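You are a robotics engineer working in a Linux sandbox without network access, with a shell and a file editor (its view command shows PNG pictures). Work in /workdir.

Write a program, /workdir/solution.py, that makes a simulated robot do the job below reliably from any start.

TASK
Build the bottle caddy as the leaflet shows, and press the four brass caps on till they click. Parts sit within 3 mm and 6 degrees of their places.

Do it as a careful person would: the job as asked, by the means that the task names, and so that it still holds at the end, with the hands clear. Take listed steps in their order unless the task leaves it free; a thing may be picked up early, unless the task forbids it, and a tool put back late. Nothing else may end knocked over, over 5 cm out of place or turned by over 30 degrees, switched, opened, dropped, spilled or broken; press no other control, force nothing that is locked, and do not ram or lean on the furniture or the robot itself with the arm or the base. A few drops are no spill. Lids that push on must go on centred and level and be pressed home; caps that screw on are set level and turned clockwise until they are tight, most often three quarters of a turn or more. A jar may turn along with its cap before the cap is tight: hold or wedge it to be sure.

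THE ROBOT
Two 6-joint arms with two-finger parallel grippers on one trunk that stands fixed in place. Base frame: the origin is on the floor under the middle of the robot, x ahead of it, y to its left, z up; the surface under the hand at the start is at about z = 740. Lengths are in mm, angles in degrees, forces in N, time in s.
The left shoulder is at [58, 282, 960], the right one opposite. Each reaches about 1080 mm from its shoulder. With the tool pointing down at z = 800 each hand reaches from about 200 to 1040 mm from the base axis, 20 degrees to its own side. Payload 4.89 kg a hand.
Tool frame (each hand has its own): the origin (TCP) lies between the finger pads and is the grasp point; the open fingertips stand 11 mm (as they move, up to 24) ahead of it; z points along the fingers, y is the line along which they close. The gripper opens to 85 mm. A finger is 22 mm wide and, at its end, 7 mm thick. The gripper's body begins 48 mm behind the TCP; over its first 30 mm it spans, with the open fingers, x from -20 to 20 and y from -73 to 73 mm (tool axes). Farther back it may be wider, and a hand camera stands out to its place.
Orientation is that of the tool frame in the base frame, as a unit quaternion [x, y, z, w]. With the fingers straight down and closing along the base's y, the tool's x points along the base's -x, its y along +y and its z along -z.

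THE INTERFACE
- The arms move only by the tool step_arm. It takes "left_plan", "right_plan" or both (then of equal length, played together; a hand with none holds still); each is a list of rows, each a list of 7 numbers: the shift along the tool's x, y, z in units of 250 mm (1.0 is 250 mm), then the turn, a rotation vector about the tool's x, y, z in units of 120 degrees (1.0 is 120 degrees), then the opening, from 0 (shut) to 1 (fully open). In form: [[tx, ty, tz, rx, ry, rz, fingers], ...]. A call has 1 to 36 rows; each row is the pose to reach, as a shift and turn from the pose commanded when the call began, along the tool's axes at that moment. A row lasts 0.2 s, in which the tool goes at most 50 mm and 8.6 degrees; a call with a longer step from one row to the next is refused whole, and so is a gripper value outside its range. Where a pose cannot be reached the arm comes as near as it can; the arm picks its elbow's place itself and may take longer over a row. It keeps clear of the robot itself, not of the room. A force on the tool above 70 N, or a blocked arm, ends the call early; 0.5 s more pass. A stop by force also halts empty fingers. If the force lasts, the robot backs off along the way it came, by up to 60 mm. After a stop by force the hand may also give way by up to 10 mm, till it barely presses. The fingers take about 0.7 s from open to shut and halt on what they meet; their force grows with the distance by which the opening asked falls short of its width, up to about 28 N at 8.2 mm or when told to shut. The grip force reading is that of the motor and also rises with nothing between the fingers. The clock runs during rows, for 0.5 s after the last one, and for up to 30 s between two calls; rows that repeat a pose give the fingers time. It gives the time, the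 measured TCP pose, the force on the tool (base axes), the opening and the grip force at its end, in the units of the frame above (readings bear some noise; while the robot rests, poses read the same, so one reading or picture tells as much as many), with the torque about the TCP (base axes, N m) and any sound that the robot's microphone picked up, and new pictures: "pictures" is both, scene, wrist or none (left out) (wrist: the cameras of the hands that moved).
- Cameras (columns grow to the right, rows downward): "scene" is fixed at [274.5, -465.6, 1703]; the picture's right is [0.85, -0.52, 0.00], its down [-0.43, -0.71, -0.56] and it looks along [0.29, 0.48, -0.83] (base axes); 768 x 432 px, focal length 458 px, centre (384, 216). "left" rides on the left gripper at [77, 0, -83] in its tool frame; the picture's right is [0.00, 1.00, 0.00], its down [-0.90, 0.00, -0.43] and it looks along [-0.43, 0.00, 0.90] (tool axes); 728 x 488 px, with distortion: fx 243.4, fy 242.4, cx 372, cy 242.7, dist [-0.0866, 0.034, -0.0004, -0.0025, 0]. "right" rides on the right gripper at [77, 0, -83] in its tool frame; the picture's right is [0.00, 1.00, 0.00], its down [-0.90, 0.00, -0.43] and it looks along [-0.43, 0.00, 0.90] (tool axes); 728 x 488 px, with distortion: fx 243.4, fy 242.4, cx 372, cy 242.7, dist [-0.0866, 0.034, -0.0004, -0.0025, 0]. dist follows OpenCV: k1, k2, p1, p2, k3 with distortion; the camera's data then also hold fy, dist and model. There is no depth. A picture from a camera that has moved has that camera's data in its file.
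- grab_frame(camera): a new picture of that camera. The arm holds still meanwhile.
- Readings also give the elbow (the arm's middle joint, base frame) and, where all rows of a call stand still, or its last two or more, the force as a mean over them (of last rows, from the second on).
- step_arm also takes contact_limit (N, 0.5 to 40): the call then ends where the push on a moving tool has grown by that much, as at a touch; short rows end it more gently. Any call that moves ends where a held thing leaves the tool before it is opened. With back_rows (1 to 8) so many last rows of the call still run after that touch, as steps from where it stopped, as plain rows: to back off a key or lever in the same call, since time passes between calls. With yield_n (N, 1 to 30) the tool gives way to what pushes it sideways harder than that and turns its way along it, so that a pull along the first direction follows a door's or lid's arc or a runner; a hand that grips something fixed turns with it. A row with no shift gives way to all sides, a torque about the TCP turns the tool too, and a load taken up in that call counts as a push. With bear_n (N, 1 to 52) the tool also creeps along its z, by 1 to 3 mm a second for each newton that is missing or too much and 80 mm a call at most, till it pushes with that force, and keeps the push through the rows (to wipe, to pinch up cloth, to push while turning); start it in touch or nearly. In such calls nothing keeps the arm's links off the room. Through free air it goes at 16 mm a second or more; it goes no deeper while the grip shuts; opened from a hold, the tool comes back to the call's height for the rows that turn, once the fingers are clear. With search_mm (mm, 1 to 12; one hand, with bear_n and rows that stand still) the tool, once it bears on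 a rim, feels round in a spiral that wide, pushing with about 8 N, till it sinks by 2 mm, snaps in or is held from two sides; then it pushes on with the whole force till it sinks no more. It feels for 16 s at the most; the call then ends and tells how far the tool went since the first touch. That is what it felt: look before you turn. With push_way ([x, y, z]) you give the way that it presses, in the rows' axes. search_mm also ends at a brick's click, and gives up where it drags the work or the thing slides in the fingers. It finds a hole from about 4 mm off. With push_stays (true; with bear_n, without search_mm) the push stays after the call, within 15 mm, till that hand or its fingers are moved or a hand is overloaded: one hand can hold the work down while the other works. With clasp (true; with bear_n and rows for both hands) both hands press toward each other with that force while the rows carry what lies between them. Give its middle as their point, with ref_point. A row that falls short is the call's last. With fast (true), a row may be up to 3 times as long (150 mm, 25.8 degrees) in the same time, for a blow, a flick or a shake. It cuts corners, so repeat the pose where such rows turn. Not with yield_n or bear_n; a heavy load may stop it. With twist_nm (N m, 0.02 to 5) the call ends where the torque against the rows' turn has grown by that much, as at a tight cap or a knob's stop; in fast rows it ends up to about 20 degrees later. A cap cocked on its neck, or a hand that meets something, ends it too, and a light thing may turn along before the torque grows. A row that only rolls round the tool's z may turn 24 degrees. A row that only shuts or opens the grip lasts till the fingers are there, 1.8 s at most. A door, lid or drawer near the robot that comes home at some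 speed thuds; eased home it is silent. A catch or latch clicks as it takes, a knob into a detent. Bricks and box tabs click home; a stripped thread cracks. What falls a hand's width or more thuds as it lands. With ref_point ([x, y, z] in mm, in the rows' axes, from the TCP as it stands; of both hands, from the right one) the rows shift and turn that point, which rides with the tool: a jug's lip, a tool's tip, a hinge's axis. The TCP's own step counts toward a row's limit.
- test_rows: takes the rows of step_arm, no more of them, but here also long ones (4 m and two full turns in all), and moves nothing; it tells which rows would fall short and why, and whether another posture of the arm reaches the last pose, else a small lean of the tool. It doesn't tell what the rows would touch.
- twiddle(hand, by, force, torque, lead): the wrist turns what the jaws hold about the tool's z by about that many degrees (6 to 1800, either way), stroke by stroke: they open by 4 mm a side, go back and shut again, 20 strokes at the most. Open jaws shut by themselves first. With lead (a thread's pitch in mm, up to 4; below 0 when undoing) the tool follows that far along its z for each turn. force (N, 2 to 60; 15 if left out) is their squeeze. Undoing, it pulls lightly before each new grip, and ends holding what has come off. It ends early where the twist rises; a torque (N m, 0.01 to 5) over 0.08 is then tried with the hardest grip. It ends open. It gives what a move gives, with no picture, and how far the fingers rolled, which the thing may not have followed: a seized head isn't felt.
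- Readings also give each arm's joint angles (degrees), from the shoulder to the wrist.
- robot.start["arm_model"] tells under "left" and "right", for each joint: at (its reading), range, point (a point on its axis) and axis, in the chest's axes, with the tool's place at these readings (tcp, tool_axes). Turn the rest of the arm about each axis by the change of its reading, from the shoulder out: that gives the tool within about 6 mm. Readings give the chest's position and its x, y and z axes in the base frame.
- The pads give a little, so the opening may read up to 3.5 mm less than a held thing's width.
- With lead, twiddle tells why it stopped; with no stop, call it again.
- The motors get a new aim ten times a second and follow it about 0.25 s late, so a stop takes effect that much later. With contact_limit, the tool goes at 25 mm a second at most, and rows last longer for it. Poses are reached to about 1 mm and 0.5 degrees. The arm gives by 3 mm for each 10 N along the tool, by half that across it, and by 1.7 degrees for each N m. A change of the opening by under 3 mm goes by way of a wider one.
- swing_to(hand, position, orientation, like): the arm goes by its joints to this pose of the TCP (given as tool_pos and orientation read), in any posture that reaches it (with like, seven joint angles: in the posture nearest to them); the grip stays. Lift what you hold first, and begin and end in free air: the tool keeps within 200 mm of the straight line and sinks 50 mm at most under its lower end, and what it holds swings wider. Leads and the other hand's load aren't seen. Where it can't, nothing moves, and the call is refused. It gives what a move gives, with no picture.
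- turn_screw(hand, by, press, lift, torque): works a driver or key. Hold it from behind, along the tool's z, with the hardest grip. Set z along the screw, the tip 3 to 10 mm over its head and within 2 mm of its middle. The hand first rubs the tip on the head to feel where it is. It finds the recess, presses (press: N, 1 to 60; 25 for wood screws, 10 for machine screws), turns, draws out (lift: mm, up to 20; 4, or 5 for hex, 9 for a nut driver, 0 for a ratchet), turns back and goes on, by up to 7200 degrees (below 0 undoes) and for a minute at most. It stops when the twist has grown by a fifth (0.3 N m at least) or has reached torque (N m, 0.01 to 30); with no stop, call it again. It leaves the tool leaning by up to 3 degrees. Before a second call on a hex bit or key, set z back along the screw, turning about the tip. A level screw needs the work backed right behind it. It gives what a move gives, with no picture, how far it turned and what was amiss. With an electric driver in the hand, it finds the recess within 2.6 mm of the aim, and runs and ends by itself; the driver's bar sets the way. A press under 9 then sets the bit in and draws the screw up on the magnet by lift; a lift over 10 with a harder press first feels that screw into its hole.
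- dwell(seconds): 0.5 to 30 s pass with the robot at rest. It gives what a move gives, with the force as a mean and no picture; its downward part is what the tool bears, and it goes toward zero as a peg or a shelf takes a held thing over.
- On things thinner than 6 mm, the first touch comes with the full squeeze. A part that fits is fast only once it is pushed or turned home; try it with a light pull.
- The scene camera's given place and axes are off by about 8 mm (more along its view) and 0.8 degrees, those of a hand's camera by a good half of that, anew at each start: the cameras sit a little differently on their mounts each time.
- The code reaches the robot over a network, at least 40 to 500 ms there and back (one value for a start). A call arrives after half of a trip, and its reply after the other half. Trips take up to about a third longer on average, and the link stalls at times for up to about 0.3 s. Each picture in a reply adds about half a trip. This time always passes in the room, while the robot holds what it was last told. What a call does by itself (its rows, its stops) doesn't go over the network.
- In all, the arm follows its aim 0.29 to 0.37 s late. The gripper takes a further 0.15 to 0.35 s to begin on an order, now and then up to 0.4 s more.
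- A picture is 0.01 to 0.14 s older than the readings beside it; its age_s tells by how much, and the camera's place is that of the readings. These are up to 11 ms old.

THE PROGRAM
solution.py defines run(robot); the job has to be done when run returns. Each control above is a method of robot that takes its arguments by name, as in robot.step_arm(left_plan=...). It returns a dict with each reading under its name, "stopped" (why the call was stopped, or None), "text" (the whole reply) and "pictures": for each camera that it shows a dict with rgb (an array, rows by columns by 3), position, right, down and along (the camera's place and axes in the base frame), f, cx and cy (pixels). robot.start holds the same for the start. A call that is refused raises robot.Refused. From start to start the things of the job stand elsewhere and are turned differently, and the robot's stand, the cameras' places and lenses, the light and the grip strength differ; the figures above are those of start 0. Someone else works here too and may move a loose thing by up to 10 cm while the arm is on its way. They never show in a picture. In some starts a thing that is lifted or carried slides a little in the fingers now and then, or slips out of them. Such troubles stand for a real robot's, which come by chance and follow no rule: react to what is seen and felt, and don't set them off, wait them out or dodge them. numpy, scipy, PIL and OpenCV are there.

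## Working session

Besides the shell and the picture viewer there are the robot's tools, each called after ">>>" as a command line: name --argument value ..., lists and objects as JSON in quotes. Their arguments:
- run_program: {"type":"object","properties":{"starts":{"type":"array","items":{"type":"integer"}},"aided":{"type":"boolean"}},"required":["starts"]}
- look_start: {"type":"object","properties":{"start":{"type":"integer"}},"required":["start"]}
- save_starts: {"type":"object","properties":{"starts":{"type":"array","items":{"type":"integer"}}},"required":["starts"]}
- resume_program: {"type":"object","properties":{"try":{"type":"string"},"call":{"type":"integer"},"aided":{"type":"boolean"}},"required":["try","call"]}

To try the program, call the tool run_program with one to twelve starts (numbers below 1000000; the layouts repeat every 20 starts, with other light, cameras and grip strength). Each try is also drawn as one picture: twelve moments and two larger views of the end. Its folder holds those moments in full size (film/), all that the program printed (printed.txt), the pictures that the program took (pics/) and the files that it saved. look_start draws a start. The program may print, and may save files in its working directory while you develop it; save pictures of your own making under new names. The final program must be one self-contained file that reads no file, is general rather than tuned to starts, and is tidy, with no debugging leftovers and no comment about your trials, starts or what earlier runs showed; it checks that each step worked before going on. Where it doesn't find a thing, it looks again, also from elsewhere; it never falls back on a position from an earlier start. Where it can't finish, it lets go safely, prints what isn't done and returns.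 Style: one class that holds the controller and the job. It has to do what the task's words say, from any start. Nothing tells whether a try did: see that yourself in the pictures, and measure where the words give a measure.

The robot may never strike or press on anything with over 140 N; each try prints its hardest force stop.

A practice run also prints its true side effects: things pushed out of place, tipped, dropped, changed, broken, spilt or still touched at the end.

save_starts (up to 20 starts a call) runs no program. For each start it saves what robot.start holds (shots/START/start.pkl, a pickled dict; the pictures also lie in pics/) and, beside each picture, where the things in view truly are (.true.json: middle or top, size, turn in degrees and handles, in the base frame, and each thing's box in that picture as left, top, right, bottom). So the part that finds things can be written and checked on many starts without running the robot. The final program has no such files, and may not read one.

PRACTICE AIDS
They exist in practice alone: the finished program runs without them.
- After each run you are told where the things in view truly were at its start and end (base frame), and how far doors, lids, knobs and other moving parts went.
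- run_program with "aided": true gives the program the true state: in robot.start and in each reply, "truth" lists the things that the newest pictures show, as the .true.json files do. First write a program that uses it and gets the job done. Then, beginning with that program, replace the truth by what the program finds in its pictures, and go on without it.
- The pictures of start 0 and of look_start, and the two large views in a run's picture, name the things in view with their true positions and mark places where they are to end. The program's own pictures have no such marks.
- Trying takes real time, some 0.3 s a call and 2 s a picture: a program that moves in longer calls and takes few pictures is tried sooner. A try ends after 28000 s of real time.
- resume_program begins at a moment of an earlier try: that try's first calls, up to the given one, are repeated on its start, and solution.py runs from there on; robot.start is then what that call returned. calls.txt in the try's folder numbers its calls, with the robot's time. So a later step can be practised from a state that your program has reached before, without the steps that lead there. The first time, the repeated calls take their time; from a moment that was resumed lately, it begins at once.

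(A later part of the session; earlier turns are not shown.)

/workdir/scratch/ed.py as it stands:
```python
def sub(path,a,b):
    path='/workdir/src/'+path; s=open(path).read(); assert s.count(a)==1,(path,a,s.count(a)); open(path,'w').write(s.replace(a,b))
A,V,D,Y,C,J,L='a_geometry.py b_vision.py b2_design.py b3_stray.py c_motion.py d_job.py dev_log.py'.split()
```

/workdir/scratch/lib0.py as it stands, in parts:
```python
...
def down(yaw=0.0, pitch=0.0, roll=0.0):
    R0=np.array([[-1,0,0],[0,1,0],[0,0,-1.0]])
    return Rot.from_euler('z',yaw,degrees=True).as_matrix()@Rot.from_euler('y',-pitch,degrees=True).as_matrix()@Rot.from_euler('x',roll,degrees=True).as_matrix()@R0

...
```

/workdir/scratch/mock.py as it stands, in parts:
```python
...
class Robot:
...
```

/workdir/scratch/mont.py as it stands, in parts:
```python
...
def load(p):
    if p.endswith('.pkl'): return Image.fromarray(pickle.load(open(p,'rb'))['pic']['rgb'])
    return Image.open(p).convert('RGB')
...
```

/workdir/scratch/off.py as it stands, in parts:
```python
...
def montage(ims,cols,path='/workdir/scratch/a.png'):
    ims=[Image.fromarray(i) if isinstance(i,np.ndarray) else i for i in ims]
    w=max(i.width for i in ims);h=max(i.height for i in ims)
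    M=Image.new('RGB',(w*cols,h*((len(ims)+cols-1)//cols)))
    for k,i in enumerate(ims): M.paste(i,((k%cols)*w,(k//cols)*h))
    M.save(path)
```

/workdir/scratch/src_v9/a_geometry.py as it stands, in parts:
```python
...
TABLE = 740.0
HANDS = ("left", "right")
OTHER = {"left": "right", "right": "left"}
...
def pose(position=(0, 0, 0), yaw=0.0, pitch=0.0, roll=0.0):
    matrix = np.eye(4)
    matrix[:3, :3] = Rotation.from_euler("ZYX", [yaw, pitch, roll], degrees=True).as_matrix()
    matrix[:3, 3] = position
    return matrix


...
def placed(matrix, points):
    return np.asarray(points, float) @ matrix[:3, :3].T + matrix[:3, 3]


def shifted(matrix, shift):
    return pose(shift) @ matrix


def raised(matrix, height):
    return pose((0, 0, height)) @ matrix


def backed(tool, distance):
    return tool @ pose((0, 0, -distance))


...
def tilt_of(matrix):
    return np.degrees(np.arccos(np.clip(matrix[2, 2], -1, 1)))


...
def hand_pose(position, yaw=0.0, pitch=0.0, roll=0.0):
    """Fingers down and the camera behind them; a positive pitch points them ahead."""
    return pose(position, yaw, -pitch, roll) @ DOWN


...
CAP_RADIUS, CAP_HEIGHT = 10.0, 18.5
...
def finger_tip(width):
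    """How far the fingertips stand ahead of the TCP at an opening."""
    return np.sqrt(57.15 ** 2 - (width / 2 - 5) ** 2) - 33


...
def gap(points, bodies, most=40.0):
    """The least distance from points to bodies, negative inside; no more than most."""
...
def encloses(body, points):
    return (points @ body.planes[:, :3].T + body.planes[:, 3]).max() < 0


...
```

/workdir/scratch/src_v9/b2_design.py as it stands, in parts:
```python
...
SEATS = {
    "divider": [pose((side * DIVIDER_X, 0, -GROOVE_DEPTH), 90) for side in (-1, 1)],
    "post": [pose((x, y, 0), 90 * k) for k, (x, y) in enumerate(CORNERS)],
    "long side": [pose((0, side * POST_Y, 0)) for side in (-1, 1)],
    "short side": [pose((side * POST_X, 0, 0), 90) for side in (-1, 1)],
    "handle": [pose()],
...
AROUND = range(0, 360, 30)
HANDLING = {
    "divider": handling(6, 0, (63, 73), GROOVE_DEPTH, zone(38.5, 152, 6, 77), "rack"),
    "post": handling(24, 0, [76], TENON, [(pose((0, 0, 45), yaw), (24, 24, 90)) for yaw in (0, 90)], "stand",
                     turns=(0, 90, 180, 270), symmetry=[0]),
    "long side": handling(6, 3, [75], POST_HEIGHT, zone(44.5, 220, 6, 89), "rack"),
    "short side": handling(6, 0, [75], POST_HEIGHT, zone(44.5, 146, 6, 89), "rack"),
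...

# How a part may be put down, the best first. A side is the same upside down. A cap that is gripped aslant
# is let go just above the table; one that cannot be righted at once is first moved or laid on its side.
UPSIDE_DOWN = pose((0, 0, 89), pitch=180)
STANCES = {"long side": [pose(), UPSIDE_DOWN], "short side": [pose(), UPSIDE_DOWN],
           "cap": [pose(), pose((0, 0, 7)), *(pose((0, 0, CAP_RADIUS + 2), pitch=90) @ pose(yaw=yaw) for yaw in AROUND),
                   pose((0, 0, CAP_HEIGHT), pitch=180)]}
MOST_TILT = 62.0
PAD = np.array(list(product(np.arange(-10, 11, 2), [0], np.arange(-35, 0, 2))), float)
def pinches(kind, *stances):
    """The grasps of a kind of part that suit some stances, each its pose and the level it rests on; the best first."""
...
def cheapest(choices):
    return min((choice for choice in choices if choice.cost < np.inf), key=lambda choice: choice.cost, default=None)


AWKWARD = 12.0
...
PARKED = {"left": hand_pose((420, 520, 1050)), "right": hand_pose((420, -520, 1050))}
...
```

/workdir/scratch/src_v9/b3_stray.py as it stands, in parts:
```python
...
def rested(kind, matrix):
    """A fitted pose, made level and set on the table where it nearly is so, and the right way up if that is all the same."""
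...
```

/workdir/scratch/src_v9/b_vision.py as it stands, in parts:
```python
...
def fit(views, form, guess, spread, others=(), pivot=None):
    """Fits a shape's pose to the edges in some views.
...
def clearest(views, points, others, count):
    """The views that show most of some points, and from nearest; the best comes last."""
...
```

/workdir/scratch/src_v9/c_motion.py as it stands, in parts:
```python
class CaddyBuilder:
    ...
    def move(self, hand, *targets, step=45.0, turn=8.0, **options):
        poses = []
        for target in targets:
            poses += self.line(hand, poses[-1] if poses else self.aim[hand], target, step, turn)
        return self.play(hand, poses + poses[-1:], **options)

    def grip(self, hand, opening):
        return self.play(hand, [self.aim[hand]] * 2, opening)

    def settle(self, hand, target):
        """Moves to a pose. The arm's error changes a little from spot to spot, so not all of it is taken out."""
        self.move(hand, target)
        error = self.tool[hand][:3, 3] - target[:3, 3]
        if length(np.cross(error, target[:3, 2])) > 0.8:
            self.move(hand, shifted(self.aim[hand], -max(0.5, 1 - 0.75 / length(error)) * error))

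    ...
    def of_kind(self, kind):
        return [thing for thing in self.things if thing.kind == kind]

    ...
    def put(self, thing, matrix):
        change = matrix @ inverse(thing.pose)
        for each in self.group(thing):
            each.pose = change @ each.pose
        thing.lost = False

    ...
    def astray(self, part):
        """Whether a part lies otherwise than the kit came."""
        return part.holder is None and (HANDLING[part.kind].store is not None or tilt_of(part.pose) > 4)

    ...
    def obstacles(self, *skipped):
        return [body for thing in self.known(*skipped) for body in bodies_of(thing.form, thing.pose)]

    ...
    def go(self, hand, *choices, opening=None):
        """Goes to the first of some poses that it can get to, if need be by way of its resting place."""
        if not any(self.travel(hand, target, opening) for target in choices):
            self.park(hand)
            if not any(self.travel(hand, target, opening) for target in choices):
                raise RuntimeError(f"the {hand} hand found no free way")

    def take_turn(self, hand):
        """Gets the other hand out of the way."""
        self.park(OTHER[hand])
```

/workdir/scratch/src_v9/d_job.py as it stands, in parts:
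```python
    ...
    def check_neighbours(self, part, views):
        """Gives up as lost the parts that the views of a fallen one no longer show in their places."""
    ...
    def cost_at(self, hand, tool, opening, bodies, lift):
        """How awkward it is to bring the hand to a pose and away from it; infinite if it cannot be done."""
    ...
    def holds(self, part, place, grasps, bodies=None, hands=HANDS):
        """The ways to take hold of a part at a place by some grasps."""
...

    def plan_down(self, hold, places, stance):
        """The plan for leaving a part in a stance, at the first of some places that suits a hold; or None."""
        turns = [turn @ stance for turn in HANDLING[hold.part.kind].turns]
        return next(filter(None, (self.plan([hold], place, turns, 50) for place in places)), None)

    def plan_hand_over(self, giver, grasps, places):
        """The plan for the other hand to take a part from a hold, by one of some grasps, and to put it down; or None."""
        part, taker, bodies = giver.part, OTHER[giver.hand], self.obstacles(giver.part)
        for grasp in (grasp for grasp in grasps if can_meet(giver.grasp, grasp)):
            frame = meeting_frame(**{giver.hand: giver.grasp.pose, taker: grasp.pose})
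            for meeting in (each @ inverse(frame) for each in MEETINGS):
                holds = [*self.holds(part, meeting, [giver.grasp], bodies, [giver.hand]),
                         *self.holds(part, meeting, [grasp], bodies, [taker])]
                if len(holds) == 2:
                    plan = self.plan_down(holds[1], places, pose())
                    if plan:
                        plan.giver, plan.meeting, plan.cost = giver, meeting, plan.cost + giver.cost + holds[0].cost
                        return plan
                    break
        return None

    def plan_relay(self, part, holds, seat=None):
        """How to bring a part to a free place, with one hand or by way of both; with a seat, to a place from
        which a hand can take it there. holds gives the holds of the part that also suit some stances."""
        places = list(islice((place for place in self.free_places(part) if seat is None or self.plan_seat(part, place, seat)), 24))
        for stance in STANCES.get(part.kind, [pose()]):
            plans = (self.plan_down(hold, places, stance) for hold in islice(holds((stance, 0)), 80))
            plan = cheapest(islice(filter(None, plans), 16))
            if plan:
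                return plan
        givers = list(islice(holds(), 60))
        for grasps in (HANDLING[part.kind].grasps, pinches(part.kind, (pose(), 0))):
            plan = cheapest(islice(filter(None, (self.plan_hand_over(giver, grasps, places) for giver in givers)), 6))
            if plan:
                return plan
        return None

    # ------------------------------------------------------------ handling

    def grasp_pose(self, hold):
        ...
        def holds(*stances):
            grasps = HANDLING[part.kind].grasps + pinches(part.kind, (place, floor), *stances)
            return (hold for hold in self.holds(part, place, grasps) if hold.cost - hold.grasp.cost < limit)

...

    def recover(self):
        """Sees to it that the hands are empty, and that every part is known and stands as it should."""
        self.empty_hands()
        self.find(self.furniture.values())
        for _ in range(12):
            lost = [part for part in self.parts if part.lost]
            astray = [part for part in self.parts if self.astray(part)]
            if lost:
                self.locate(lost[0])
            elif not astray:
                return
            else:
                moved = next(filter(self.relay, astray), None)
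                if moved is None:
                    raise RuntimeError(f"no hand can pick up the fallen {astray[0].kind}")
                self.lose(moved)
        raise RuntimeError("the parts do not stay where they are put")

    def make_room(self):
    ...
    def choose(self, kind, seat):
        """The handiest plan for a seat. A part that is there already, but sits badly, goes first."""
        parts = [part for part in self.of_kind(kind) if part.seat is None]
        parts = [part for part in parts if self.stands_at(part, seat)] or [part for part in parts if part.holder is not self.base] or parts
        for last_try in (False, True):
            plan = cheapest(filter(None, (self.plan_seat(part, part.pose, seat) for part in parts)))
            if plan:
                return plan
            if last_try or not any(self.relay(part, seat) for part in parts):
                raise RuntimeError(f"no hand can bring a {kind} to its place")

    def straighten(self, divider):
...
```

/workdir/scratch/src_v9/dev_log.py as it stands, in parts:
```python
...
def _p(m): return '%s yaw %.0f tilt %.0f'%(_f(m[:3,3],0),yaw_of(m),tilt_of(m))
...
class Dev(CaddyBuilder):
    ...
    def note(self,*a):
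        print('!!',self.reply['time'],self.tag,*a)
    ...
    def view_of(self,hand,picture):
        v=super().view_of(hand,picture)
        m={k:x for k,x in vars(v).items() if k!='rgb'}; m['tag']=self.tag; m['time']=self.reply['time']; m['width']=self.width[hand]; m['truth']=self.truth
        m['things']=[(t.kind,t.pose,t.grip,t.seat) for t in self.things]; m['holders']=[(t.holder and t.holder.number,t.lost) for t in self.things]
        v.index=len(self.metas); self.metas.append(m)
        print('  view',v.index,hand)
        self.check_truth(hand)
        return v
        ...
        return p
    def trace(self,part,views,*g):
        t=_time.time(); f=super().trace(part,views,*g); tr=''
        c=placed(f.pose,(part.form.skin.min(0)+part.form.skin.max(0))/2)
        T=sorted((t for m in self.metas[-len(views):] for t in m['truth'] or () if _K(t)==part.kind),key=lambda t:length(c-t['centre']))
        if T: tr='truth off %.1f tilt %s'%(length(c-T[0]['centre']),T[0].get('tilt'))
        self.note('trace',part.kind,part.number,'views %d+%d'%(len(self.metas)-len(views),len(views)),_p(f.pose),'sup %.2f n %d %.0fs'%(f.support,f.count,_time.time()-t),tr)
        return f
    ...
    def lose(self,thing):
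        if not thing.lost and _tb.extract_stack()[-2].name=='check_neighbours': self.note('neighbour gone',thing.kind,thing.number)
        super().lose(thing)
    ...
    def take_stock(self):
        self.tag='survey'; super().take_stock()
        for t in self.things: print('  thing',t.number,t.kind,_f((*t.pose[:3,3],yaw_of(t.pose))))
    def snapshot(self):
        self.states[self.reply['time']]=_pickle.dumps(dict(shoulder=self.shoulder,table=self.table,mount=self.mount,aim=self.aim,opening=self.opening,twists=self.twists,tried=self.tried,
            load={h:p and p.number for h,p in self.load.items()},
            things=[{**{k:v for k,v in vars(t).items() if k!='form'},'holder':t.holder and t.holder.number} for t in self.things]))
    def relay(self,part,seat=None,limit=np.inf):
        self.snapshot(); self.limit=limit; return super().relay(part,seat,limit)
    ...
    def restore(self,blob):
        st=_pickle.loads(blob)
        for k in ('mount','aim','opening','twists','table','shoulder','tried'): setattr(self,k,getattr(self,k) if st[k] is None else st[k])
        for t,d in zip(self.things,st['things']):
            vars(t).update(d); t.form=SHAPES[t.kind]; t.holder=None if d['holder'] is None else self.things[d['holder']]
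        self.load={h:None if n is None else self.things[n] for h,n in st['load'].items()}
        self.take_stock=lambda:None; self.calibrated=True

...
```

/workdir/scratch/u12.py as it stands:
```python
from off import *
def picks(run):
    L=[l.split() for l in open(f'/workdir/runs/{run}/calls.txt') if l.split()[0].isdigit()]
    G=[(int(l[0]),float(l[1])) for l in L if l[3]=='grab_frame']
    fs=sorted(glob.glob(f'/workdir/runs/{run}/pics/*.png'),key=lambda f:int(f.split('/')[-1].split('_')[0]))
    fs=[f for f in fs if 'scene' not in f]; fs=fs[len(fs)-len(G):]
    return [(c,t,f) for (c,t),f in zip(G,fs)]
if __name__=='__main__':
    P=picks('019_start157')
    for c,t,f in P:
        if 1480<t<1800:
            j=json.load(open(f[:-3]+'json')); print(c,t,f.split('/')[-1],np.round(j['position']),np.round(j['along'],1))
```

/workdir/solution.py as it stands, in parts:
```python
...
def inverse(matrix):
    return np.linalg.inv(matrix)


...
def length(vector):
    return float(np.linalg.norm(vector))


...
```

```bash
cd /workdir/scratch && export OMP_NUM_THREADS=1 && cat > u13.py <<'E'
from u12 import *
P=picks('019_start157')
rows=[]
starts=[690,749,808,866,925,984,1043,1102]
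ims=[]
for s in starts+[1160]:
    before=[p for p in P if p[0]<s][-3]; after=[p for p in P if p[0]>s][:4]
    j=json.load(open(after[1][2][:-3]+'json')); k=json.load(open(after[2][2][:-3]+'json'))
    print(s,after[1][2][-9:-4],np.round(j['position']),np.round(j['along'],1),'->',np.round(k['position']),np.round(k['along'],1))
    a=Image.open(before[2]).convert('RGB').crop((372-40,243-40,372+40,243+40)).resize((200,200),Image.BICUBIC)
    b=Image.open(after[1][2]).convert('RGB').crop((372-90,243-40,372+90,243+140)).resize((200,200),Image.BICUBIC)
    c=Image.open(after[3][2]).convert('RGB').crop((372-90,243-90,372+90,243+90)).resize((200,200),Image.BICUBIC)
    rows.append((a,b,c))
montage([r[i] for i in range(3) for r in rows],len(rows))
E
python u13.py
```

```text
690 right [ 535. -194.  919.] [ 0.1 -0.  -1. ] -> [323.  38. 812.] [ 0.8 -0.5 -0.3]
749 _left [348.  37. 874.] [ 0.5 -0.4 -0.8] -> [354.  23. 875.] [ 0.6 -0.3 -0.8]
808 right [342.  27. 873.] [ 0.6 -0.3 -0.8] -> [352. -98. 872.] [ 0.6  0.3 -0.8]
866 _left [ 345. -109.  874.] [ 0.5  0.4 -0.8] -> [353. -29. 876.] [ 0.6 -0.3 -0.8]
925 _left [375. -38. 897.] [ 0.4 -0.2 -0.9] -> [374. -38. 896.] [ 0.4 -0.2 -0.9]
984 right [372. -42. 897.] [ 0.4 -0.2 -0.9] -> [ 348. -114.  894.] [ 0.4  0.2 -0.9]
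1043 _left [ 350. -108.  895.] [ 0.4  0.2 -0.9] -> [348. -38. 894.] [ 0.4 -0.2 -0.9]
1102 right [ 386. -149.  894.] [ 0.2  0.4 -0.9] -> [384. -86. 893.] [ 0.4  0.  -0.9]
1160 _left [ 458. -131.  911.] [ 0.   0.3 -0.9] -> [328. -76. 817.] [ 0.9  0.  -0.3]
```

View /workdir/scratch/a.png

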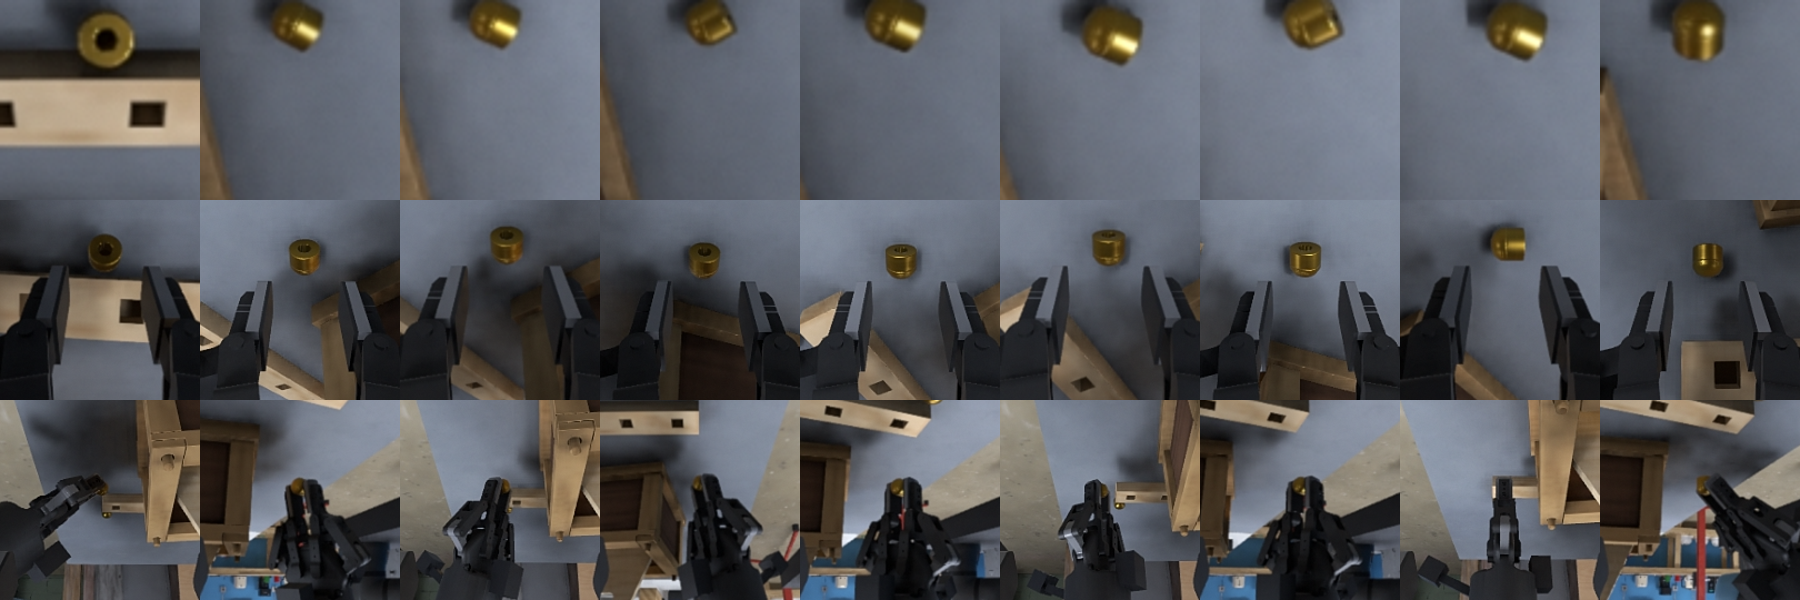

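```bash
cd /workdir/scratch && cat mock.py | cut -c1-260; cat ../src/dev_drop.py | head -30 | cut -c1-200; grep -n "def gap\|def clearance\|def gripper_shape\|def finger_tip\|def depth_of\|def hand_pose\|def backed\|def levelled\|def encloses\|def bodies_of\|^DOWN" -A7 ../src/a_geometry.py | grep -v "^--" | grep -v '^[0-9]*-$' | cut -d- -f2- | cut -c1-150 | head -75
```

```text
from off import *
import solution as S,time,io,contextlib
from scipy.spatial.transform import Rotation as R
class Robot:
    class Refused(Exception): pass
    def __init__(s,n):
        s.start=pickle.load(open(f'/workdir/shots/{n}/start.pkl','rb')); s.r=dict(s.start); s.t=0; s.n=n
        s.T={}
        for h in S.HANDS:
            s.T[h]=S.pose(s.r[h+'_tool_pos']); s.T[h][:3,:3]=R.from_quat(s.r[h+'_orientation']).as_matrix()
        s.thick={'left':0,'right':0}
    def step_arm(s,pictures=None,**k):
        for h in S.HANDS:
            if h+'_plan' in k:
                rows=np.array(k[h+'_plan']); prev=np.eye(4); assert 1<=len(rows)<=36
                for row in rows:
                    n=S.nudge(np.r_[row[:3]*250,row[3:6]*120]); d=S.offset(prev,n); prev=n
                    assert S.length(d[:3])<=50 and S.length(d[3:])<=8.6,d
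                s.T[h]=s.T[h]@n; s.t+=0.2*len(rows)+0.8
                s.r[h+'_tool_pos']=s.T[h][:3,3].copy(); s.r[h+'_orientation']=R.from_matrix(s.T[h][:3,:3]).as_quat()
                s.r[h+'_gripper_width']=max(rows[-1,6]*85,s.thick[h]); assert 0<=rows[-1,6]<=1
        s.r['time']=round(s.t,1); s.r['stopped']=None
        return dict(s.r)
    def grab_frame(s,camera):
        C=s.T[camera]@S.MOUNT; p=dict(s.start['pictures'][camera]); p.update(right=C[:3,0],down=C[:3,1],along=C[:3,2]); s.t+=0.3
        return {'pictures':{camera:p}}
S.fit=lambda views,form,guess,spread,*a,**k: SimpleNamespace(pose=guess,count=100,support=1.0)
S.calibrate=lambda views,base,o: (print('NCAL',len(views)),SimpleNamespace(mount=S.MOUNT,pose=base,supports=[1]))[1]
class M(S.Dev):
    def sightings(s,thing,views,area):
        T=truth(s.robot.n); k=thing.kind; x,y,_=[t for t in T if 'handle' in t['name']][0]['centre']
        if k=='rack': return [S.pose((x,y-111,740),90)]
        if k=='stand': return [S.pose((x,y-617,740))]
        if k=='leaflet': return [S.pose((x+245,y-532,740))]
        if k!='cap': return [S._P(t) for t in T if S._K(t)==k]
        rnd=np.random.default_rng(SEED); out=[]
        while len(out)<4:
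            p=S.pose((rnd.uniform(330,760),rnd.uniform(-480,60),740))
            if S.gap(S.placed(p,thing.form.skin),s.obstacles()+[b for q in out for b in S.bodies_of(thing.form,q)],60)>25: out.append(p)
        return out
    def turn_posts(s,v):
        for p in s.of_kind('post'): p.pose=p.pose@S.pose(yaw=90)
    def take_hold(s,hold):
        s.robot.thick[hold.hand]=hold.grasp.thickness; return super().take_hold(hold)
    def release(s,hand,opening):
        super().release(hand,opening); s.robot.thick[hand]=0
    def locate(s,part):
        part.lost=False; s.take_in(part)
    def insert(s,hand,goal,*a,**k):
        s.move(hand,goal@S.inverse(s.load[hand].grip)); s.clicked=True
SEED=1
if __name__=='__main__':
  for n in map(int,sys.argv[1:]):
    SEED=n; r=Robot(n%20);c=M(r);c.log=[];t=time.time();out=io.StringIO()
    with contextlib.redirect_stdout(out): c.build(); c.finish()
    txt=out.getvalue()
    L=[' '.join(l.split()[2:]) for l in txt.split('\n') if l.startswith('!!')]
    open(f'mock{n}.txt','w').write(txt)
    print(n,'%.0fs cpu'%(time.time()-t),'sim %.0f'%r.t,len(c.metas),txt.strip().split('\n')[-1][:8],txt.count('route'),L,flush=True)

class Drop(Dev):
    def sample_reach(self,rng):
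        out=[]
        for k in range(130):
            hand=HANDS[k%2]
            p=np.array([rng.uniform(300,800),rng.uniform(-550,600),rng.uniform(770,1050)])
            if k%4<2: p[1]=SIDE[hand]*rng.uniform(-600,-100)
            tilt=rng.choice([0,20,45,45,65]); az=rng.uniform(-180,180)
            T=pose(p,az,tilt)@pose(yaw=rng.uniform(-180,180))@DOWN
            if self.spare_reach(hand,T)<0 and 58+SIDE[hand]*self.heading(hand,T)>0 and rng.random()<0.8: continue
            L=self.line(hand,self.aim[hand],T,400,50)
            rows=[[*map(float,s[:3]/250),*map(float,s[3:]/120),1.0] for s in (offset(self.aim[hand],x) for x in L)]
            try: r=self.robot.test_rows(**{hand+'_plan':rows})
            except self.robot.Refused as e: r={'text':'REFUSED '+str(e)}
            out.append((hand,T,L,dict(self.aim),r))
        _pickle.dump(out,open('reach.pkl','wb'))
    def drop(self,kind,rng):
        seats=[s for s in SEATS[kind] if not any(t.seat is not None and t.kind==kind and length(t.seat[:3,3]-s[:3,3])<2 for t in self.things)]
        seat=seats[rng.integers(len(seats))]; self.tag='carry'
        plan=self.choose(kind,seat); hand,part=plan.hand,plan.part
        self.pick(plan)
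        tool=raised(self.base.pose@seat@plan.turn,HANDLING[kind].entry+70)@inverse(part.grip)
        stops=next(filter(None,(self.route(hand,t) for t in sorted(self.beside(hand,tool,70),reverse=kind not in('post','divider'),key=lambda c:length(c[:2,3]-self.base.pose[:2,3])))))
        poses=[]
        for s in stops: poses+=self.line(hand,poses[-1] if poses else self.aim[hand],s,40)+[s]
        poses=poses[:30]; k=int(rng.uniform(0,0.9)*len(poses)); poses+=poses[-1:]*3
        steps=[offset(self.aim[hand],t) for t in poses]
        rows=[[*map(float,s[:3]/250),*map(float,s[3:]/120),0.0 if i<k else 0.7] for i,s in enumerate(steps) if length(s[3:])<170]
        part.grip=self.load[hand]=None; part.lost=True; a=part.pose[:3,3].copy()
63:def backed(tool, distance):
    return tool @ pose((0, 0, -distance))
def yaw_of(matrix):
    """The turn about the vertical that is left once the tilt is taken out."""
    return np.degrees(np.arctan2(matrix[1, 0] - matrix[0, 1], matrix[0, 0] + matrix[1, 1]))
80:def levelled(matrix):
    return pose(matrix[:3, 3], yaw_of(matrix))
def length(vector):
    return float(np.linalg.norm(vector))
1.0, 1.0, -1.0, 1.0])
MOUNT = pose((76.85, 0, -83.07), pitch=-25.44) @ pose(yaw=90)
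96:def hand_pose(position, yaw=0.0, pitch=0.0, roll=0.0):
    """Fingers down and the camera behind them; a positive pitch points them ahead."""
    return pose(position, yaw, -pitch, roll) @ DOWN
def looking_at(point, azimuth, distance, rise):
    """The hand's pose for a view of a point from a side and from above, clear of the fingers."""
    tool = hand_pose((0, 0, 0), azimuth + 180, np.degrees(np.arctan2(distance, rise)) - 20)
273:def finger_tip(width):
    """How far the fingertips stand ahead of the TCP at an opening."""
    return np.sqrt(57.15 ** 2 - (width / 2 - 5) ** 2) - 33
278:def depth_of(form, grasp):
    """How far a part reaches in between the fingers."""
    points = placed(inverse(grasp), form.skin)
    return finger_tip(20) - points[np.abs(points[:, 0]) < 16, 2].min(initial=20)
@lru_cache(maxsize=None)
285:def gripper_shape(width):
    """The hand in its tool frame; its last body is the camera."""
    inner, tip = width / 2, finger_tip(width)
    elbow = (61 + 12 * (width / 85) ** 2, -64 - 14 * width / 85)
    bodies = [box(16, 24, (-97, -48)), lathe([(39, -95), (39, -170), (46, -172), (46, -290)], 12),
              box((-56, -28), 20, (-126, -80))]
    for side in (-1, 1):
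        link = [(14, inner, tip - 38), (14, inner + 14, tip - 38), (14, inner + 27, tip - 45),
301:def bodies_of(form, matrix):
    """The bodies of a shape, put at a pose."""
    back = inverse(matrix)
    return [SimpleNamespace(corners=placed(matrix, body.corners), planes=body.planes @ back) for body in form.solids]
def compound(pieces):
    """One shape out of several, each at a pose."""
315:def gap(points, bodies, most=40.0):
    """The least distance from points to bodies, negative inside; no more than most."""
    low, high = points.min(0) - most, points.max(0) + most
    least = most
    for body in bodies:
        start, end = body.corners.min(0), body.corners.max(0)
        if (start < high).all() and (end > low).all():
            near = points[((points > start - most) & (points < end + most)).all(1)]
330:def clearance(points, bodies, most=40.0):
    """The gap between points and the table or some bodies."""
    return min(gap(points, bodies, most), points[:, 2].min() - TABLE)
335:def encloses(body, points):
    return (points @ body.planes[:, :3].T + body.planes[:, 3]).max() < 0
def hidden(eye, points, bodies, margin):
    """Which points lie behind the bodies, grown by a margin, as seen from the eye."""
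    covered = np.zeros(len(points), bool)
    rays = points - eye
```

```bash
cd /workdir && export OMP_NUM_THREADS=1 && sh build.sh dev_log.py && cd scratch && cat > rebuild.py <<'E'
# state of a run of the final build, from its pictures: rebuild.py RUN
from u12 import *
import solution as S,io,contextlib
real=(S.fit,S.calibrate)
import mock
S.fit,S.calibrate=real
def picture(f):
    j=json.load(open(f[:-3]+'json')); j['rgb']=np.array(Image.open(f).convert('RGB')); return j
def tool_of(j):
    C=np.eye(4); C[:3,:3]=S.Rotation.from_matrix(np.c_[j['right'],j['down'],j['along']]).as_matrix(); C[:3,3]=j['position']; return C@S.inverse(S.MOUNT)
class Replay(S.Dev):
    def look(s,hand):
        f=s.files.pop(0); assert hand in f,(hand,f)
        j=picture(f); T=tool_of(j); d=S.length(T[:3,3]-s.aim[hand][:3,3])
        if d>15: print('!! far',f,d,file=sys.stderr)
        s.tool[hand]=T; return s.view_of(hand,j)
if __name__=='__main__':
    run=sys.argv[1]; c=Replay(mock.Robot(int(run.split('start')[1])%20)); c.files=[p[2] for p in picks(run)]
    out=io.StringIO()
    with contextlib.redirect_stdout(out): c.take_stock()
    print('\n'.join(l for l in out.getvalue().split('\n') if 'mount' in l or ('thing' in l and any(k in l for k in('cap','rail','base','stand')))))
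    c.snapshot(); pickle.dump(list(c.states.values())[-1],open(run+'.state','wb'))
E
python rebuild.py 019_start154 > o0.txt 2>&1 & python rebuild.py 019_start157 > o1.txt 2>&1; wait; cut -c1-150 o0.txt o1.txt
```

```text
mount right [-4.25 1.61 6.14 -0.01 0.24 0.19] base [560.05 52.24 758.73] -3.8541246480721774
mount left [-1.19 -3.21 -6.85 0.25 -0.20 -0.15] base [560.19 52.96 759.73] -3.915443698338362
  thing 1 base [560.2 53.0 759.7 -3.9]
  thing 3 stand [560.4 -200.3 740.0 0.1]
  thing 15 long rail [713.9 -468.3 740.0 -14.0]
  thing 16 long rail [587.5 -381.7 740.0 -0.7]
  thing 17 short rail [600.9 -318.0 740.0 -14.0]
  thing 18 short rail [404.9 -399.0 740.0 81.6]
  thing 19 cap [493.3 -444.0 740.0 -0.0]
  thing 20 cap [399.6 -130.1 740.0 0.0]
  thing 21 cap [620.6 -159.3 740.0 0.1]
  thing 22 cap [709.7 -210.2 740.0 -0.0]
mount right [-3.26 6.32 3.70 -0.11 0.28 -0.12] base [618.35 57.13 758.85] 8.137534204930922
mount left [-3.95 -3.35 -8.24 -0.23 0.31 -0.42] base [617.83 57.80 759.85] 8.131655513953845
  thing 1 base [617.8 57.8 759.9 8.1]
  thing 3 stand [560.5 -149.9 740.0 0.1]
  thing 15 long rail [622.5 -371.0 740.0 -0.6]
  thing 16 long rail [582.0 -477.6 740.0 28.5]
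  thing 17 short rail [505.0 -257.6 740.0 2.3]
  thing 18 short rail [762.0 -267.4 740.0 28.5]
  thing 19 cap [418.4 -54.5 740.0 -0.0]
  thing 20 cap [375.9 -305.9 740.0 -0.0]
  thing 21 cap [454.7 -192.0 740.0 0.0]
  thing 22 cap [513.9 -195.7 740.0 -0.0]
```

```bash
cd /workdir/scratch && export OMP_NUM_THREADS=1 && cat > e6.py <<'E'
from ed import *
sub(D,'''# How a part may be put down, the best first. A side is the same upside down. A cap that is gripped aslant
# is let go just above the table; one that cannot be righted at once is first moved or laid on its side.
UPSIDE_DOWN = pose((0, 0, 89), pitch=180)
STANCES = {"long side": [pose(), UPSIDE_DOWN], "short side": [pose(), UPSIDE_DOWN],
           "cap": [pose(), pose((0, 0, 7)), *(pose((0, 0, CAP_RADIUS + 2), pitch=90) @ pose(yaw=yaw) for yaw in AROUND),
                   pose((0, 0, CAP_HEIGHT), pitch=180)]}
''','''# How a part may be put down, the best first. A side is the same upside down.
# A cap that is gripped aslant is let go just above the table.
UPSIDE_DOWN = pose((0, 0, 89), pitch=180)
STANCES = {"long side": [pose(), UPSIDE_DOWN], "short side": [pose(), UPSIDE_DOWN], "cap": [pose(), pose((0, 0, 7))]}
CAP_ON_SIDE, CAP_ON_HEAD = pose((0, 0, CAP_RADIUS + 2), pitch=90), pose((0, 0, CAP_HEIGHT), pitch=180)
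''')
sub(J,'''    def plan_down(self, hold, places, stance):
        """The plan for leaving a part in a stance, at the first of some places that suits a hold; or None."""
        turns = [turn @ stance for turn in HANDLING[hold.part.kind].turns]
        return next(filter(None, (self.plan([hold], place, turns, 50) for place in places)), None)
''','''    def ways_down(self, part, places):
        """Stances to leave a part in, the best first, each with its places and the turns there. A cap that
        cannot be righted at once is laid on its side, if possible so that it can be righted next, or just moved."""
        turns = HANDLING[part.kind].turns
        spots = [(place, turns) for place in places]
        yield from ((stance, spots) for stance in STANCES.get(part.kind, [pose()]))
        if part.kind == "cap":
            grasps = pinches("cap", (CAP_ON_SIDE, 2), (pose(), 0))[:12]

            def can_be_righted(matrix):
                return any(hold.cost - hold.grasp.cost < AWKWARD / 2 for hold in self.holds(part, matrix, grasps))

            handy = [(place, [turn for turn in turns if can_be_righted(place @ turn @ CAP_ON_SIDE)]) for place in places]
            yield from ((CAP_ON_SIDE @ roll, each) for each in (handy, spots) for roll in turns)
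            yield CAP_ON_HEAD, spots

    def plan_down(self, hold, stance, spots):
        """The plan for leaving a part in a stance, at the first of some places that suits a hold; or None."""
        return next(filter(None, (self.plan([hold], place, [turn @ stance for turn in turns], 50) for place, turns in spots)), None)
''')
sub(J,'''                    plan = self.plan_down(holds[1], places, pose())
''','''                    plan = self.plan_down(holds[1], *next(self.ways_down(part, places)))
''')
sub(J,'''        for stance in STANCES.get(part.kind, [pose()]):
            plans = (self.plan_down(hold, places, stance) for hold in islice(holds((stance, 0)), 80))
''','''        for stance, spots in self.ways_down(part, places):
            plans = (self.plan_down(hold, stance, spots) for hold in islice(holds((stance, 0)), 80))
''')
sub(J,'''    # ------------------------------------------------------------ handling
''','''    def plans_to_shove(self, part):
        """Ways for shut fingers to push a part straight over the table, to where it can be pinched."""
        points, middle = placed(part.pose, part.form.skin), placed(part.pose, part.form.middle)
        bodies, others, grasps = self.obstacles(), self.obstacles(part), pinches(part.kind, (part.pose, TABLE))[:120]
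        ahead = np.angle(complex(*part.pose[:2, np.abs(part.pose[2, :3]).argmin()]), deg=True)
        for heading, distance in product(ahead + np.arange(0, 360, 90), (40, 80, 120)):
            way = pose(yaw=heading)[:3, 0]
            if (any(gap(points + along * way, others) < -4 for along in range(10, distance + 1, 10))
                    or not encloses(self.table, np.r_[(middle + distance * way)[:2], TABLE + 1])):
                continue
            hold = cheapest(islice(self.holds(part, shifted(part.pose, distance * way), grasps), 20))
            x, y, _ = middle + (((points - middle) @ way).min() - 20) * way
            for hand, yaw, pitch in product(HANDS, range(0, 360, 90), (0, -25, 25)) if hold else ():
                start = backed(hand_pose((x, y, TABLE + 2 + abs(pitch) / 5), heading + yaw, pitch), finger_tip(0))
                cost = self.cost_at(hand, start, 0, bodies, 40) + max(
                    self.cost_at(hand, shifted(start, along * way), 0, others, 40) for along in range(10, distance + 11, 20))
                yield SimpleNamespace(hand=hand, start=start, way=way, distance=distance, cost=cost + hold.cost + distance / 10)

    # ------------------------------------------------------------ handling
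''')
sub(J,'''    def recover(self):
''','''    def shove(self, part):
        """Pushes a part clear that lies too close to something for a finger to get between. Tells whether it could."""
        on_table = part.holder is None and placed(part.pose, part.form.corners)[:, 2].min() < TABLE + 3
        plan = cheapest(self.plans_to_shove(part)) if on_table else None
        if plan:
            hand = plan.hand
            self.tried.append((hand, plan.start))
            self.take_turn(hand)
            self.go(hand, raised(plan.start, 40), opening=0)
            self.settle(hand, raised(plan.start, 25))
            self.lose(part)
            self.move(hand, raised(self.aim[hand], -32), step=3, contact_limit=4)
            if self.tool[hand][2, 3] < plan.start[2, 3] + 3:
                self.move(hand, raised(self.aim[hand], 3))
                self.move(hand, shifted(self.aim[hand], (plan.distance + 10) * plan.way), step=4, contact_limit=5)
                self.move(hand, shifted(self.aim[hand], -4 * plan.way))
            self.move(hand, raised(self.aim[hand], 40), step=10)
            self.grip(hand, 20)
        return plan is not None

    def recover(self):
''')
sub(J,'''                moved = next(filter(self.relay, astray), None)
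                if moved is None:
                    raise RuntimeError(f"no hand can pick up the fallen {astray[0].kind}")
                self.lose(moved)
''','''                moved = next(filter(self.relay, astray), None)
                if moved:
                    self.lose(moved)
                elif not any(map(self.shove, astray)):
                    raise RuntimeError(f"no hand can pick up the fallen {astray[0].kind}")
''')
sub(J,'''            if last_try or not any(self.relay(part, seat) for part in parts):
''','''            if last_try or not any(self.relay(part, seat) for part in parts):
                any(map(self.shove, parts))
''')
sub(L,'''    def trace(self,part,views,*g):''','''    def shove(self,part):
        self.snapshot(); t=_time.time(); r=super().shove(part); self.note('SHOVE',part.kind,r,'%.0fs'%(_time.time()-t)); return r
    def trace(self,part,views,*g):''')
E
python e6.py && cd .. && sh build.sh dev_log.py && cd scratch && cat > u14.py <<'E'
from rebuild import *
import time
def load(run,upto):
    c=Replay(mock.Robot(int(run.split('start')[1])%20)); c.restore(pickle.load(open(run+'.state','rb')))
    for kind,seats in S.SEATS.items():
        for part,seat in list(zip(c.of_kind(kind),seats))[:upto.get(kind,9)]:
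            part.holder,part.seat,part.pose=c.base,seat,c.base.pose@seat
    return c
if __name__=='__main__':
    c=load('019_start154',{'long rail':0,'short rail':0,'cap':0})
    a,b=c.of_kind('long rail'); a.holder,a.seat=c.base,S.SEATS['long rail'][1]; a.pose=c.base.pose@a.seat
    P=picks('019_start154')[-8:]; vs=[]
    for _,_,f in P:
        hand='left' if 'left' in f else 'right'; j=picture(f); c.tool[hand]=tool_of(j); c.tool[S.OTHER[hand]]=S.PARKED[S.OTHER[hand]]; vs.append(c.view_of(hand,j))
    c.lose(b); f=c.trace(b,vs); c.put(b,S.rested(b.kind,f.pose)); c.check_neighbours(b,vs); print([t.kind for t in c.things if t.lost],S.placed(b.pose,b.form.middle))
    c.aim={'left':S.PARKED['left'],'right':c.tool['right']}; c.opening={'left':85,'right':85}; c.tried=[]
    c.snapshot(); pickle.dump(list(c.states.values())[-1],open('154b.state','wb'))
    t=time.time(); L=sorted(c.plans_to_shove(b),key=lambda p:p.cost); print(time.time()-t,len(L))
    for p in L[:6]: print(p.hand,S._p(p.start@S.DOWN),p.way,p.distance,p.cost)
    p=L[0]; b.pose=S.shifted(b.pose,p.distance*p.way); c.pick=lambda *a:0; c.put_down=lambda *a:0; c.relay(b)
E
python u14.py 2>&1 | grep -v "^  view"
```

```text
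!! 0.0  trace long rail 16 views 0+8 [583 -343 751] yaw -16 tilt 90 sup 0.93 n 1014 16s 
[] [ 585.45 -335.05  752.  ]
5.683127164840698 168
right [726 -386 769] yaw -106 tilt 25 [-0.96  0.27  0.  ] 40 43.13515479387432
right [726 -386 769] yaw 74 tilt 25 [-0.96  0.27  0.  ] 40 43.324302892925786
left [442 -294 766] yaw -16 tilt 0 [ 0.96 -0.27 -0.  ] 80 inf
left [452 -297 769] yaw -16 tilt 25 [ 0.96 -0.27 -0.  ] 80 inf
left [432 -291 769] yaw -16 tilt 25 [ 0.96 -0.27 -0.  ] 80 inf
left [442 -294 766] yaw 74 tilt 0 [ 0.96 -0.27 -0.  ] 80 inf
!! 0.0  relay long rail early limit inf 4s right [-15 0 26] z[0.0 0.0 -1.0] t24 o38 c4.7 to [660 -400 740] yaw 0 tilt 0 c40.9 GIVER left [-69 -14 8] z[0.0 1.0 -0.0] t16 o30 c19.2
```

```bash
cd /workdir/scratch && export OMP_NUM_THREADS=1 && cat > e7.py <<'E'
from ed import *
sub(J,'''            x, y, _ = middle + (((points - middle) @ way).min() - 20) * way
            for hand, yaw, pitch in product(HANDS, range(0, 360, 90), (0, -25, 25)) if hold else ():
                start = backed(hand_pose((x, y, TABLE + 2 + abs(pitch) / 5), heading + yaw, pitch), finger_tip(0))
''','''            behind = pose((*middle[:2], TABLE), heading) @ pose((((points - middle) @ way).min() - 20, 0, 2))
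            for hand, aside, yaw, pitch in product(HANDS, (0, -7, 7), range(0, 360, 90), (0, -25, 25)) if hold else ():
                start = backed(behind @ hand_pose((0, aside, abs(pitch) / 5), yaw, pitch), finger_tip(0))
''')
sub(J,'''cost=cost + hold.cost + distance / 10)''','''
                                      cost=cost + hold.cost + distance / 10 + abs(aside) / 2)''')
sub(J,'''distance=distance, 
''','''distance=distance,
''')
E
python e7.py && cd .. && sh build.sh dev_log.py && cd scratch && python u14.py 2>&1 | grep -v "^  view" && cat > u15.py <<'E'
from u14 import *
c=load('019_start157',{'cap':0})
caps=c.of_kind('cap')
P=picks('019_start157'); vs=[]
for n,_,f in P:
    if 732<n<749:
        hand='left' if 'left' in f else 'right'; j=picture(f); c.tool[hand]=tool_of(j); c.tool[S.OTHER[hand]]=S.PARKED[S.OTHER[hand]]; vs.append(c.view_of(hand,j))
# which caps are still where they were
early=[p for p in P if 1400<p[1]<1600]
for cap in caps:
    f=S.fit(S.clearest(vs,S.placed(cap.pose,cap.form.skin),c.obstacles(cap),3),cap.form,cap.pose,(2,2,.5,0,0,0),c.obstacles(cap)); print(cap.number,cap.pose[:3,3],f.count,f.support)
for seat in S.SEATS['cap']:
    T=c.base.pose@seat; f=S.fit(S.clearest(vs,S.placed(T,cap.form.skin),c.obstacles(),3),cap.form,T,(2,2,.5,0,0,0),c.obstacles()); print(seat[:3,3],T[:3,3],f.count,f.support)
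E
python u15.py 2>&1 | grep -v "^  view"
```

```text
!! 0.0  trace long rail 16 views 0+8 [583 -343 751] yaw -16 tilt 90 sup 0.93 n 1014 24s 
[] [ 585.45 -335.05  752.  ]
16.143779754638672 504
right [737 -386 769] yaw -16 tilt 25 [-0.96  0.27  0.  ] 40 31.342857354257553
right [727 -383 766] yaw -16 tilt 0 [-0.96  0.27  0.  ] 40 31.58542024616348
right [724 -392 769] yaw -106 tilt 25 [-0.96  0.27  0.  ] 40 32.483257243097114
right [724 -392 769] yaw 74 tilt 25 [-0.96  0.27  0.  ] 40 32.73791656617407
right [727 -383 766] yaw 74 tilt 0 [-0.96  0.27  0.  ] 40 32.76629364456573
right [727 -383 766] yaw -106 tilt 0 [-0.96  0.27  0.  ] 40 33.4678195354793
!! 0.0  relay long rail early limit inf 5s right [-15 0 26] z[0.0 0.0 -1.0] t24 o38 c4.7 to [660 -400 740] yaw 0 tilt 0 c40.9 GIVER left [-69 -14 8] z[0.0 1.0 -0.0] t16 o30 c19.2
19 [418.43 -54.54 740.  ] 194.00984549299073 0.0005005685642832662
20 [ 375.91 -305.86  740.  ] 187.59691467045894 0.001902620448981309
21 [ 454.74 -192.    740.  ] 192.51424959842137 0.8565243888076683
22 [ 513.86 -195.71  740.  ] 205.59249710436194 0.0022552614187512188
[-117.  -80.  106.] [513.33 -37.95 865.85] 112.35652690077336 0.27157072870272214
[117. -80. 106.] [744.97  -4.85 865.85] 0 0.0
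[117.  80. 106.] [722.34 153.54 865.85] 38.37088548018434 0.9278470399966864
[-117.   80.  106.] [490.69 120.45 865.85] 125.89572459733806 0.1728364184970987
```

```bash
cd /workdir/scratch && export OMP_NUM_THREADS=1 && cat > u15.py <<'E'
from u14 import *
P=picks('019_start157')
for lo,hi in ((673,690),(732,749)):
    c=load('019_start157',{'cap':0}); caps=c.of_kind('cap'); vs=[]
    for cap,k in ((caps[0],2),(caps[1],1)): cap.holder,cap.seat=c.base,S.SEATS['cap'][k]; cap.pose=c.base.pose@cap.seat
    for n,_,f in P:
        if lo<n<hi:
            hand='left' if 'left' in f else 'right'; j=picture(f); c.tool[hand]=tool_of(j); c.tool[S.OTHER[hand]]=S.PARKED[S.OTHER[hand]]; vs.append(c.view_of(hand,j))
    b=caps[3]; c.lose(b); f=c.trace(b,vs); c.put(b,S.rested(b.kind,f.pose)); print('axis',b.pose[:3,2],hand)
    c.aim={'left':S.PARKED['left'],'right':c.tool['right']}; c.opening={'left':85,'right':85}; c.tried=[]
    c.snapshot(); pickle.dump(list(c.states.values())[-1],open(f'157_{hi}.state','wb'))
    def put(plan): b.pose=S.rested('cap',plan.goal) if plan.goal[2,3]<745 or S.tilt_of(plan.goal)>5 else S.raised(plan.goal,-7); print('   axis',b.pose[:3,2])
    c.pick=lambda *a:0; c.put_down=put
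    for k in range(4):
        if c.astray(b): c.relay(b)
E
python u15.py 2>&1 | grep -v "^  view"
```

```text
!! 0.0  trace cap 22 views 0+8 [547 -186 758] yaw 158 tilt 165 sup 0.82 n 379 6s 
axis [ 0.  0. -1.] right
!! 0.0  relay cap early limit inf 10s right [4 -16 -15] z[-0.1 0.5 0.9] t20 o34 c47.8 to [435 -25 752] yaw 180 tilt 90 c50.6
   axis [ 0.5  -0.87  0.  ]
!! 0.0  relay cap early limit inf 18s left [21 -7 9] z[-1.0 0.3 -0.0] t18 o32 c35.0 to [435 -25 752] yaw -30 tilt 90 c36.5
   axis [-1.  0.  0.]
!! 0.0  relay cap early limit inf 3s left [14 8 20] z[-0.6 -0.4 -0.7] t20 o34 c30.0 to [435 -25 747] yaw -120 tilt 0 c31.8
   axis [0. 0. 1.]
!! 0.0  trace cap 22 views 0+8 [437 -24 749] yaw -32 tilt 88 sup 0.86 n 248 9s 
axis [ 0.83 -0.56  0.  ] right
!! 0.0  relay cap early limit inf 18s left [-17 0 1] z[1.0 0.0 0.3] t20 o34 c21.1 to [435 -25 752] yaw -30 tilt 90 c22.2
   axis [ 0.87 -0.5   0.  ]
!! 0.0  relay cap early limit inf 21s left [-17 0 1] z[1.0 0.0 0.3] t20 o34 c21.0 to [435 -25 752] yaw -30 tilt 90 c22.1
   axis [ 0.87 -0.5   0.  ]
!! 0.0  relay cap early limit inf 21s left [-17 0 1] z[1.0 0.0 0.3] t20 o34 c21.0 to [435 -25 752] yaw -30 tilt 90 c22.1
   axis [ 0.87 -0.5   0.  ]
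!! 0.0  relay cap early limit inf 22s left [-17 0 1] z[1.0 0.0 0.3] t20 o34 c21.0 to [435 -25 752] yaw -30 tilt 90 c22.1
   axis [ 0.87 -0.5   0.  ]
```

```bash
cd /workdir/scratch && export OMP_NUM_THREADS=1 && cat > u16.py <<'E'
from u14 import *
c=Replay(mock.Robot(17)); c.restore(pickle.load(open('157_749.state','rb'))); b=c.of_kind('cap')[3]
G=S.pinches("cap",(S.CAP_ON_SIDE,2),(S.pose(),0)); print(len(G))
for g in G[:14]: print(g.pose[:3,3],g.pose[:3,2],g.thickness,round(g.cost,1))
for yaw in range(0,360,30):
    T=S.pose((435,-25,740),yaw)@S.CAP_ON_SIDE
    print(yaw,[(h.hand[0],round(h.cost-h.grasp.cost)) for h in c.holds(b,T,G[:12])][:10])
E
python u16.py 2>&1 | grep -v "^  view" | cut -c1-170
```

```text
0
0 []
30 []
60 []
90 []
120 []
150 []
180 []
210 []
240 []
270 []
300 []
330 []
```

```bash
cd /workdir/scratch && export OMP_NUM_THREADS=1 && python - <<'E'
from ed import *
sub(J,'''pinches("cap", (CAP_ON_SIDE, 2), (pose(), 0))[:12]''','''pinches("cap", (CAP_ON_SIDE, 2), (STANCES["cap"][-1], 0))[:12]''')
E
cd .. && sh build.sh dev_log.py && cd scratch && sed -i 's/(S.pose(),0))/(S.pose((0,0,7)),0))/' u16.py && python u16.py 2>&1 | grep -v "^  view" | cut -c1-170; python u15.py 2>&1 | grep -v "^  view"
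```

```text
12
[-17.72   0.    17.7 ] [ 0.87  0.   -0.5 ] 20 28.2
[-17.72   0.    17.7 ] [ 0.87  0.   -0.5 ] 20 28.2
[-16.2   0.   20.2] [ 0.71  0.   -0.71] 20 28.3
[-16.2   0.   20.2] [ 0.71  0.   -0.71] 20 28.3
[-15.97   0.    21.26] [ 0.5   0.   -0.87] 20 28.8
[-15.97   0.    21.26] [ 0.5   0.   -0.87] 20 28.8
[-20.77   0.    15.99] [ 0.87  0.   -0.5 ] 20 32.1
[-20.77   0.    15.99] [ 0.87  0.   -0.5 ] 20 32.1
[-21.2   0.   19.2] [ 0.71  0.   -0.71] 20 34.2
[-21.2   0.   19.2] [ 0.71  0.   -0.71] 20 34.2
[-12.99   0.    26.5 ] [ 0.5   0.   -0.87] 20 35.2
[-12.99   0.    26.5 ] [ 0.5   0.   -0.87] 20 35.2
0 []
30 []
60 []
90 []
120 [('l', 5), ('r', 2), ('l', 2), ('r', 3), ('r', 2), ('r', 3), ('r', 3), ('l', 5), ('r', 2), ('l', 2)]
150 [('r', 3), ('l', 1), ('r', 2), ('r', 3), ('r', 2), ('r', 3), ('l', 1), ('r', 2), ('r', 3), ('r', 2)]
180 [('l', 4), ('r', 4), ('l', 1), ('r', 1), ('l', 4), ('l', 2), ('l', 4), ('r', 4), ('l', 1), ('r', 1)]
210 [('l', 3), ('l', 2), ('r', 2), ('l', 7), ('l', 7), ('l', 3), ('l', 2), ('r', 2), ('l', 5), ('l', 5)]
240 [('l', 2), ('r', 6), ('l', 3), ('r', 3), ('l', 2), ('l', 4), ('l', 2), ('r', 5), ('l', 3), ('r', 3)]
270 [('l', 3), ('r', 4), ('l', 5), ('r', 3), ('l', 2), ('l', 3), ('r', 4), ('l', 5), ('r', 4), ('l', 2)]
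300 []
330 []
!! 0.0  trace cap 22 views 0+8 [547 -186 758] yaw 158 tilt 165 sup 0.82 n 379 9s 
axis [ 0.  0. -1.] right
!! 0.0  relay cap early limit inf 18s right [4 -16 -15] z[-0.1 0.5 0.9] t20 o34 c47.8 to [435 -50 752] yaw 180 tilt 90 c50.0
   axis [ 0.5  -0.87  0.  ]
!! 0.0  relay cap early limit inf 2s left [8 -14 20] z[-0.4 0.6 -0.7] t20 o34 c32.3 to [435 -25 747] yaw -120 tilt 0 c34.1
   axis [0. 0. 1.]
!! 0.0  trace cap 22 views 0+8 [437 -24 749] yaw -32 tilt 88 sup 0.86 n 248 9s 
axis [ 0.83 -0.56  0.  ] right
!! 0.0  relay cap early limit inf 16s left [-17 0 1] z[1.0 0.0 0.3] t20 o34 c21.1 to [435 -50 752] yaw -60 tilt 90 c23.7
   axis [ 0.5  -0.87 -0.  ]
!! 0.0  relay cap early limit inf 2s left [-16 0 20] z[0.7 0.0 -0.7] t20 o34 c32.3 to [435 -25 747] yaw 0 tilt 0 c34.1
   axis [0. 0. 1.]
```

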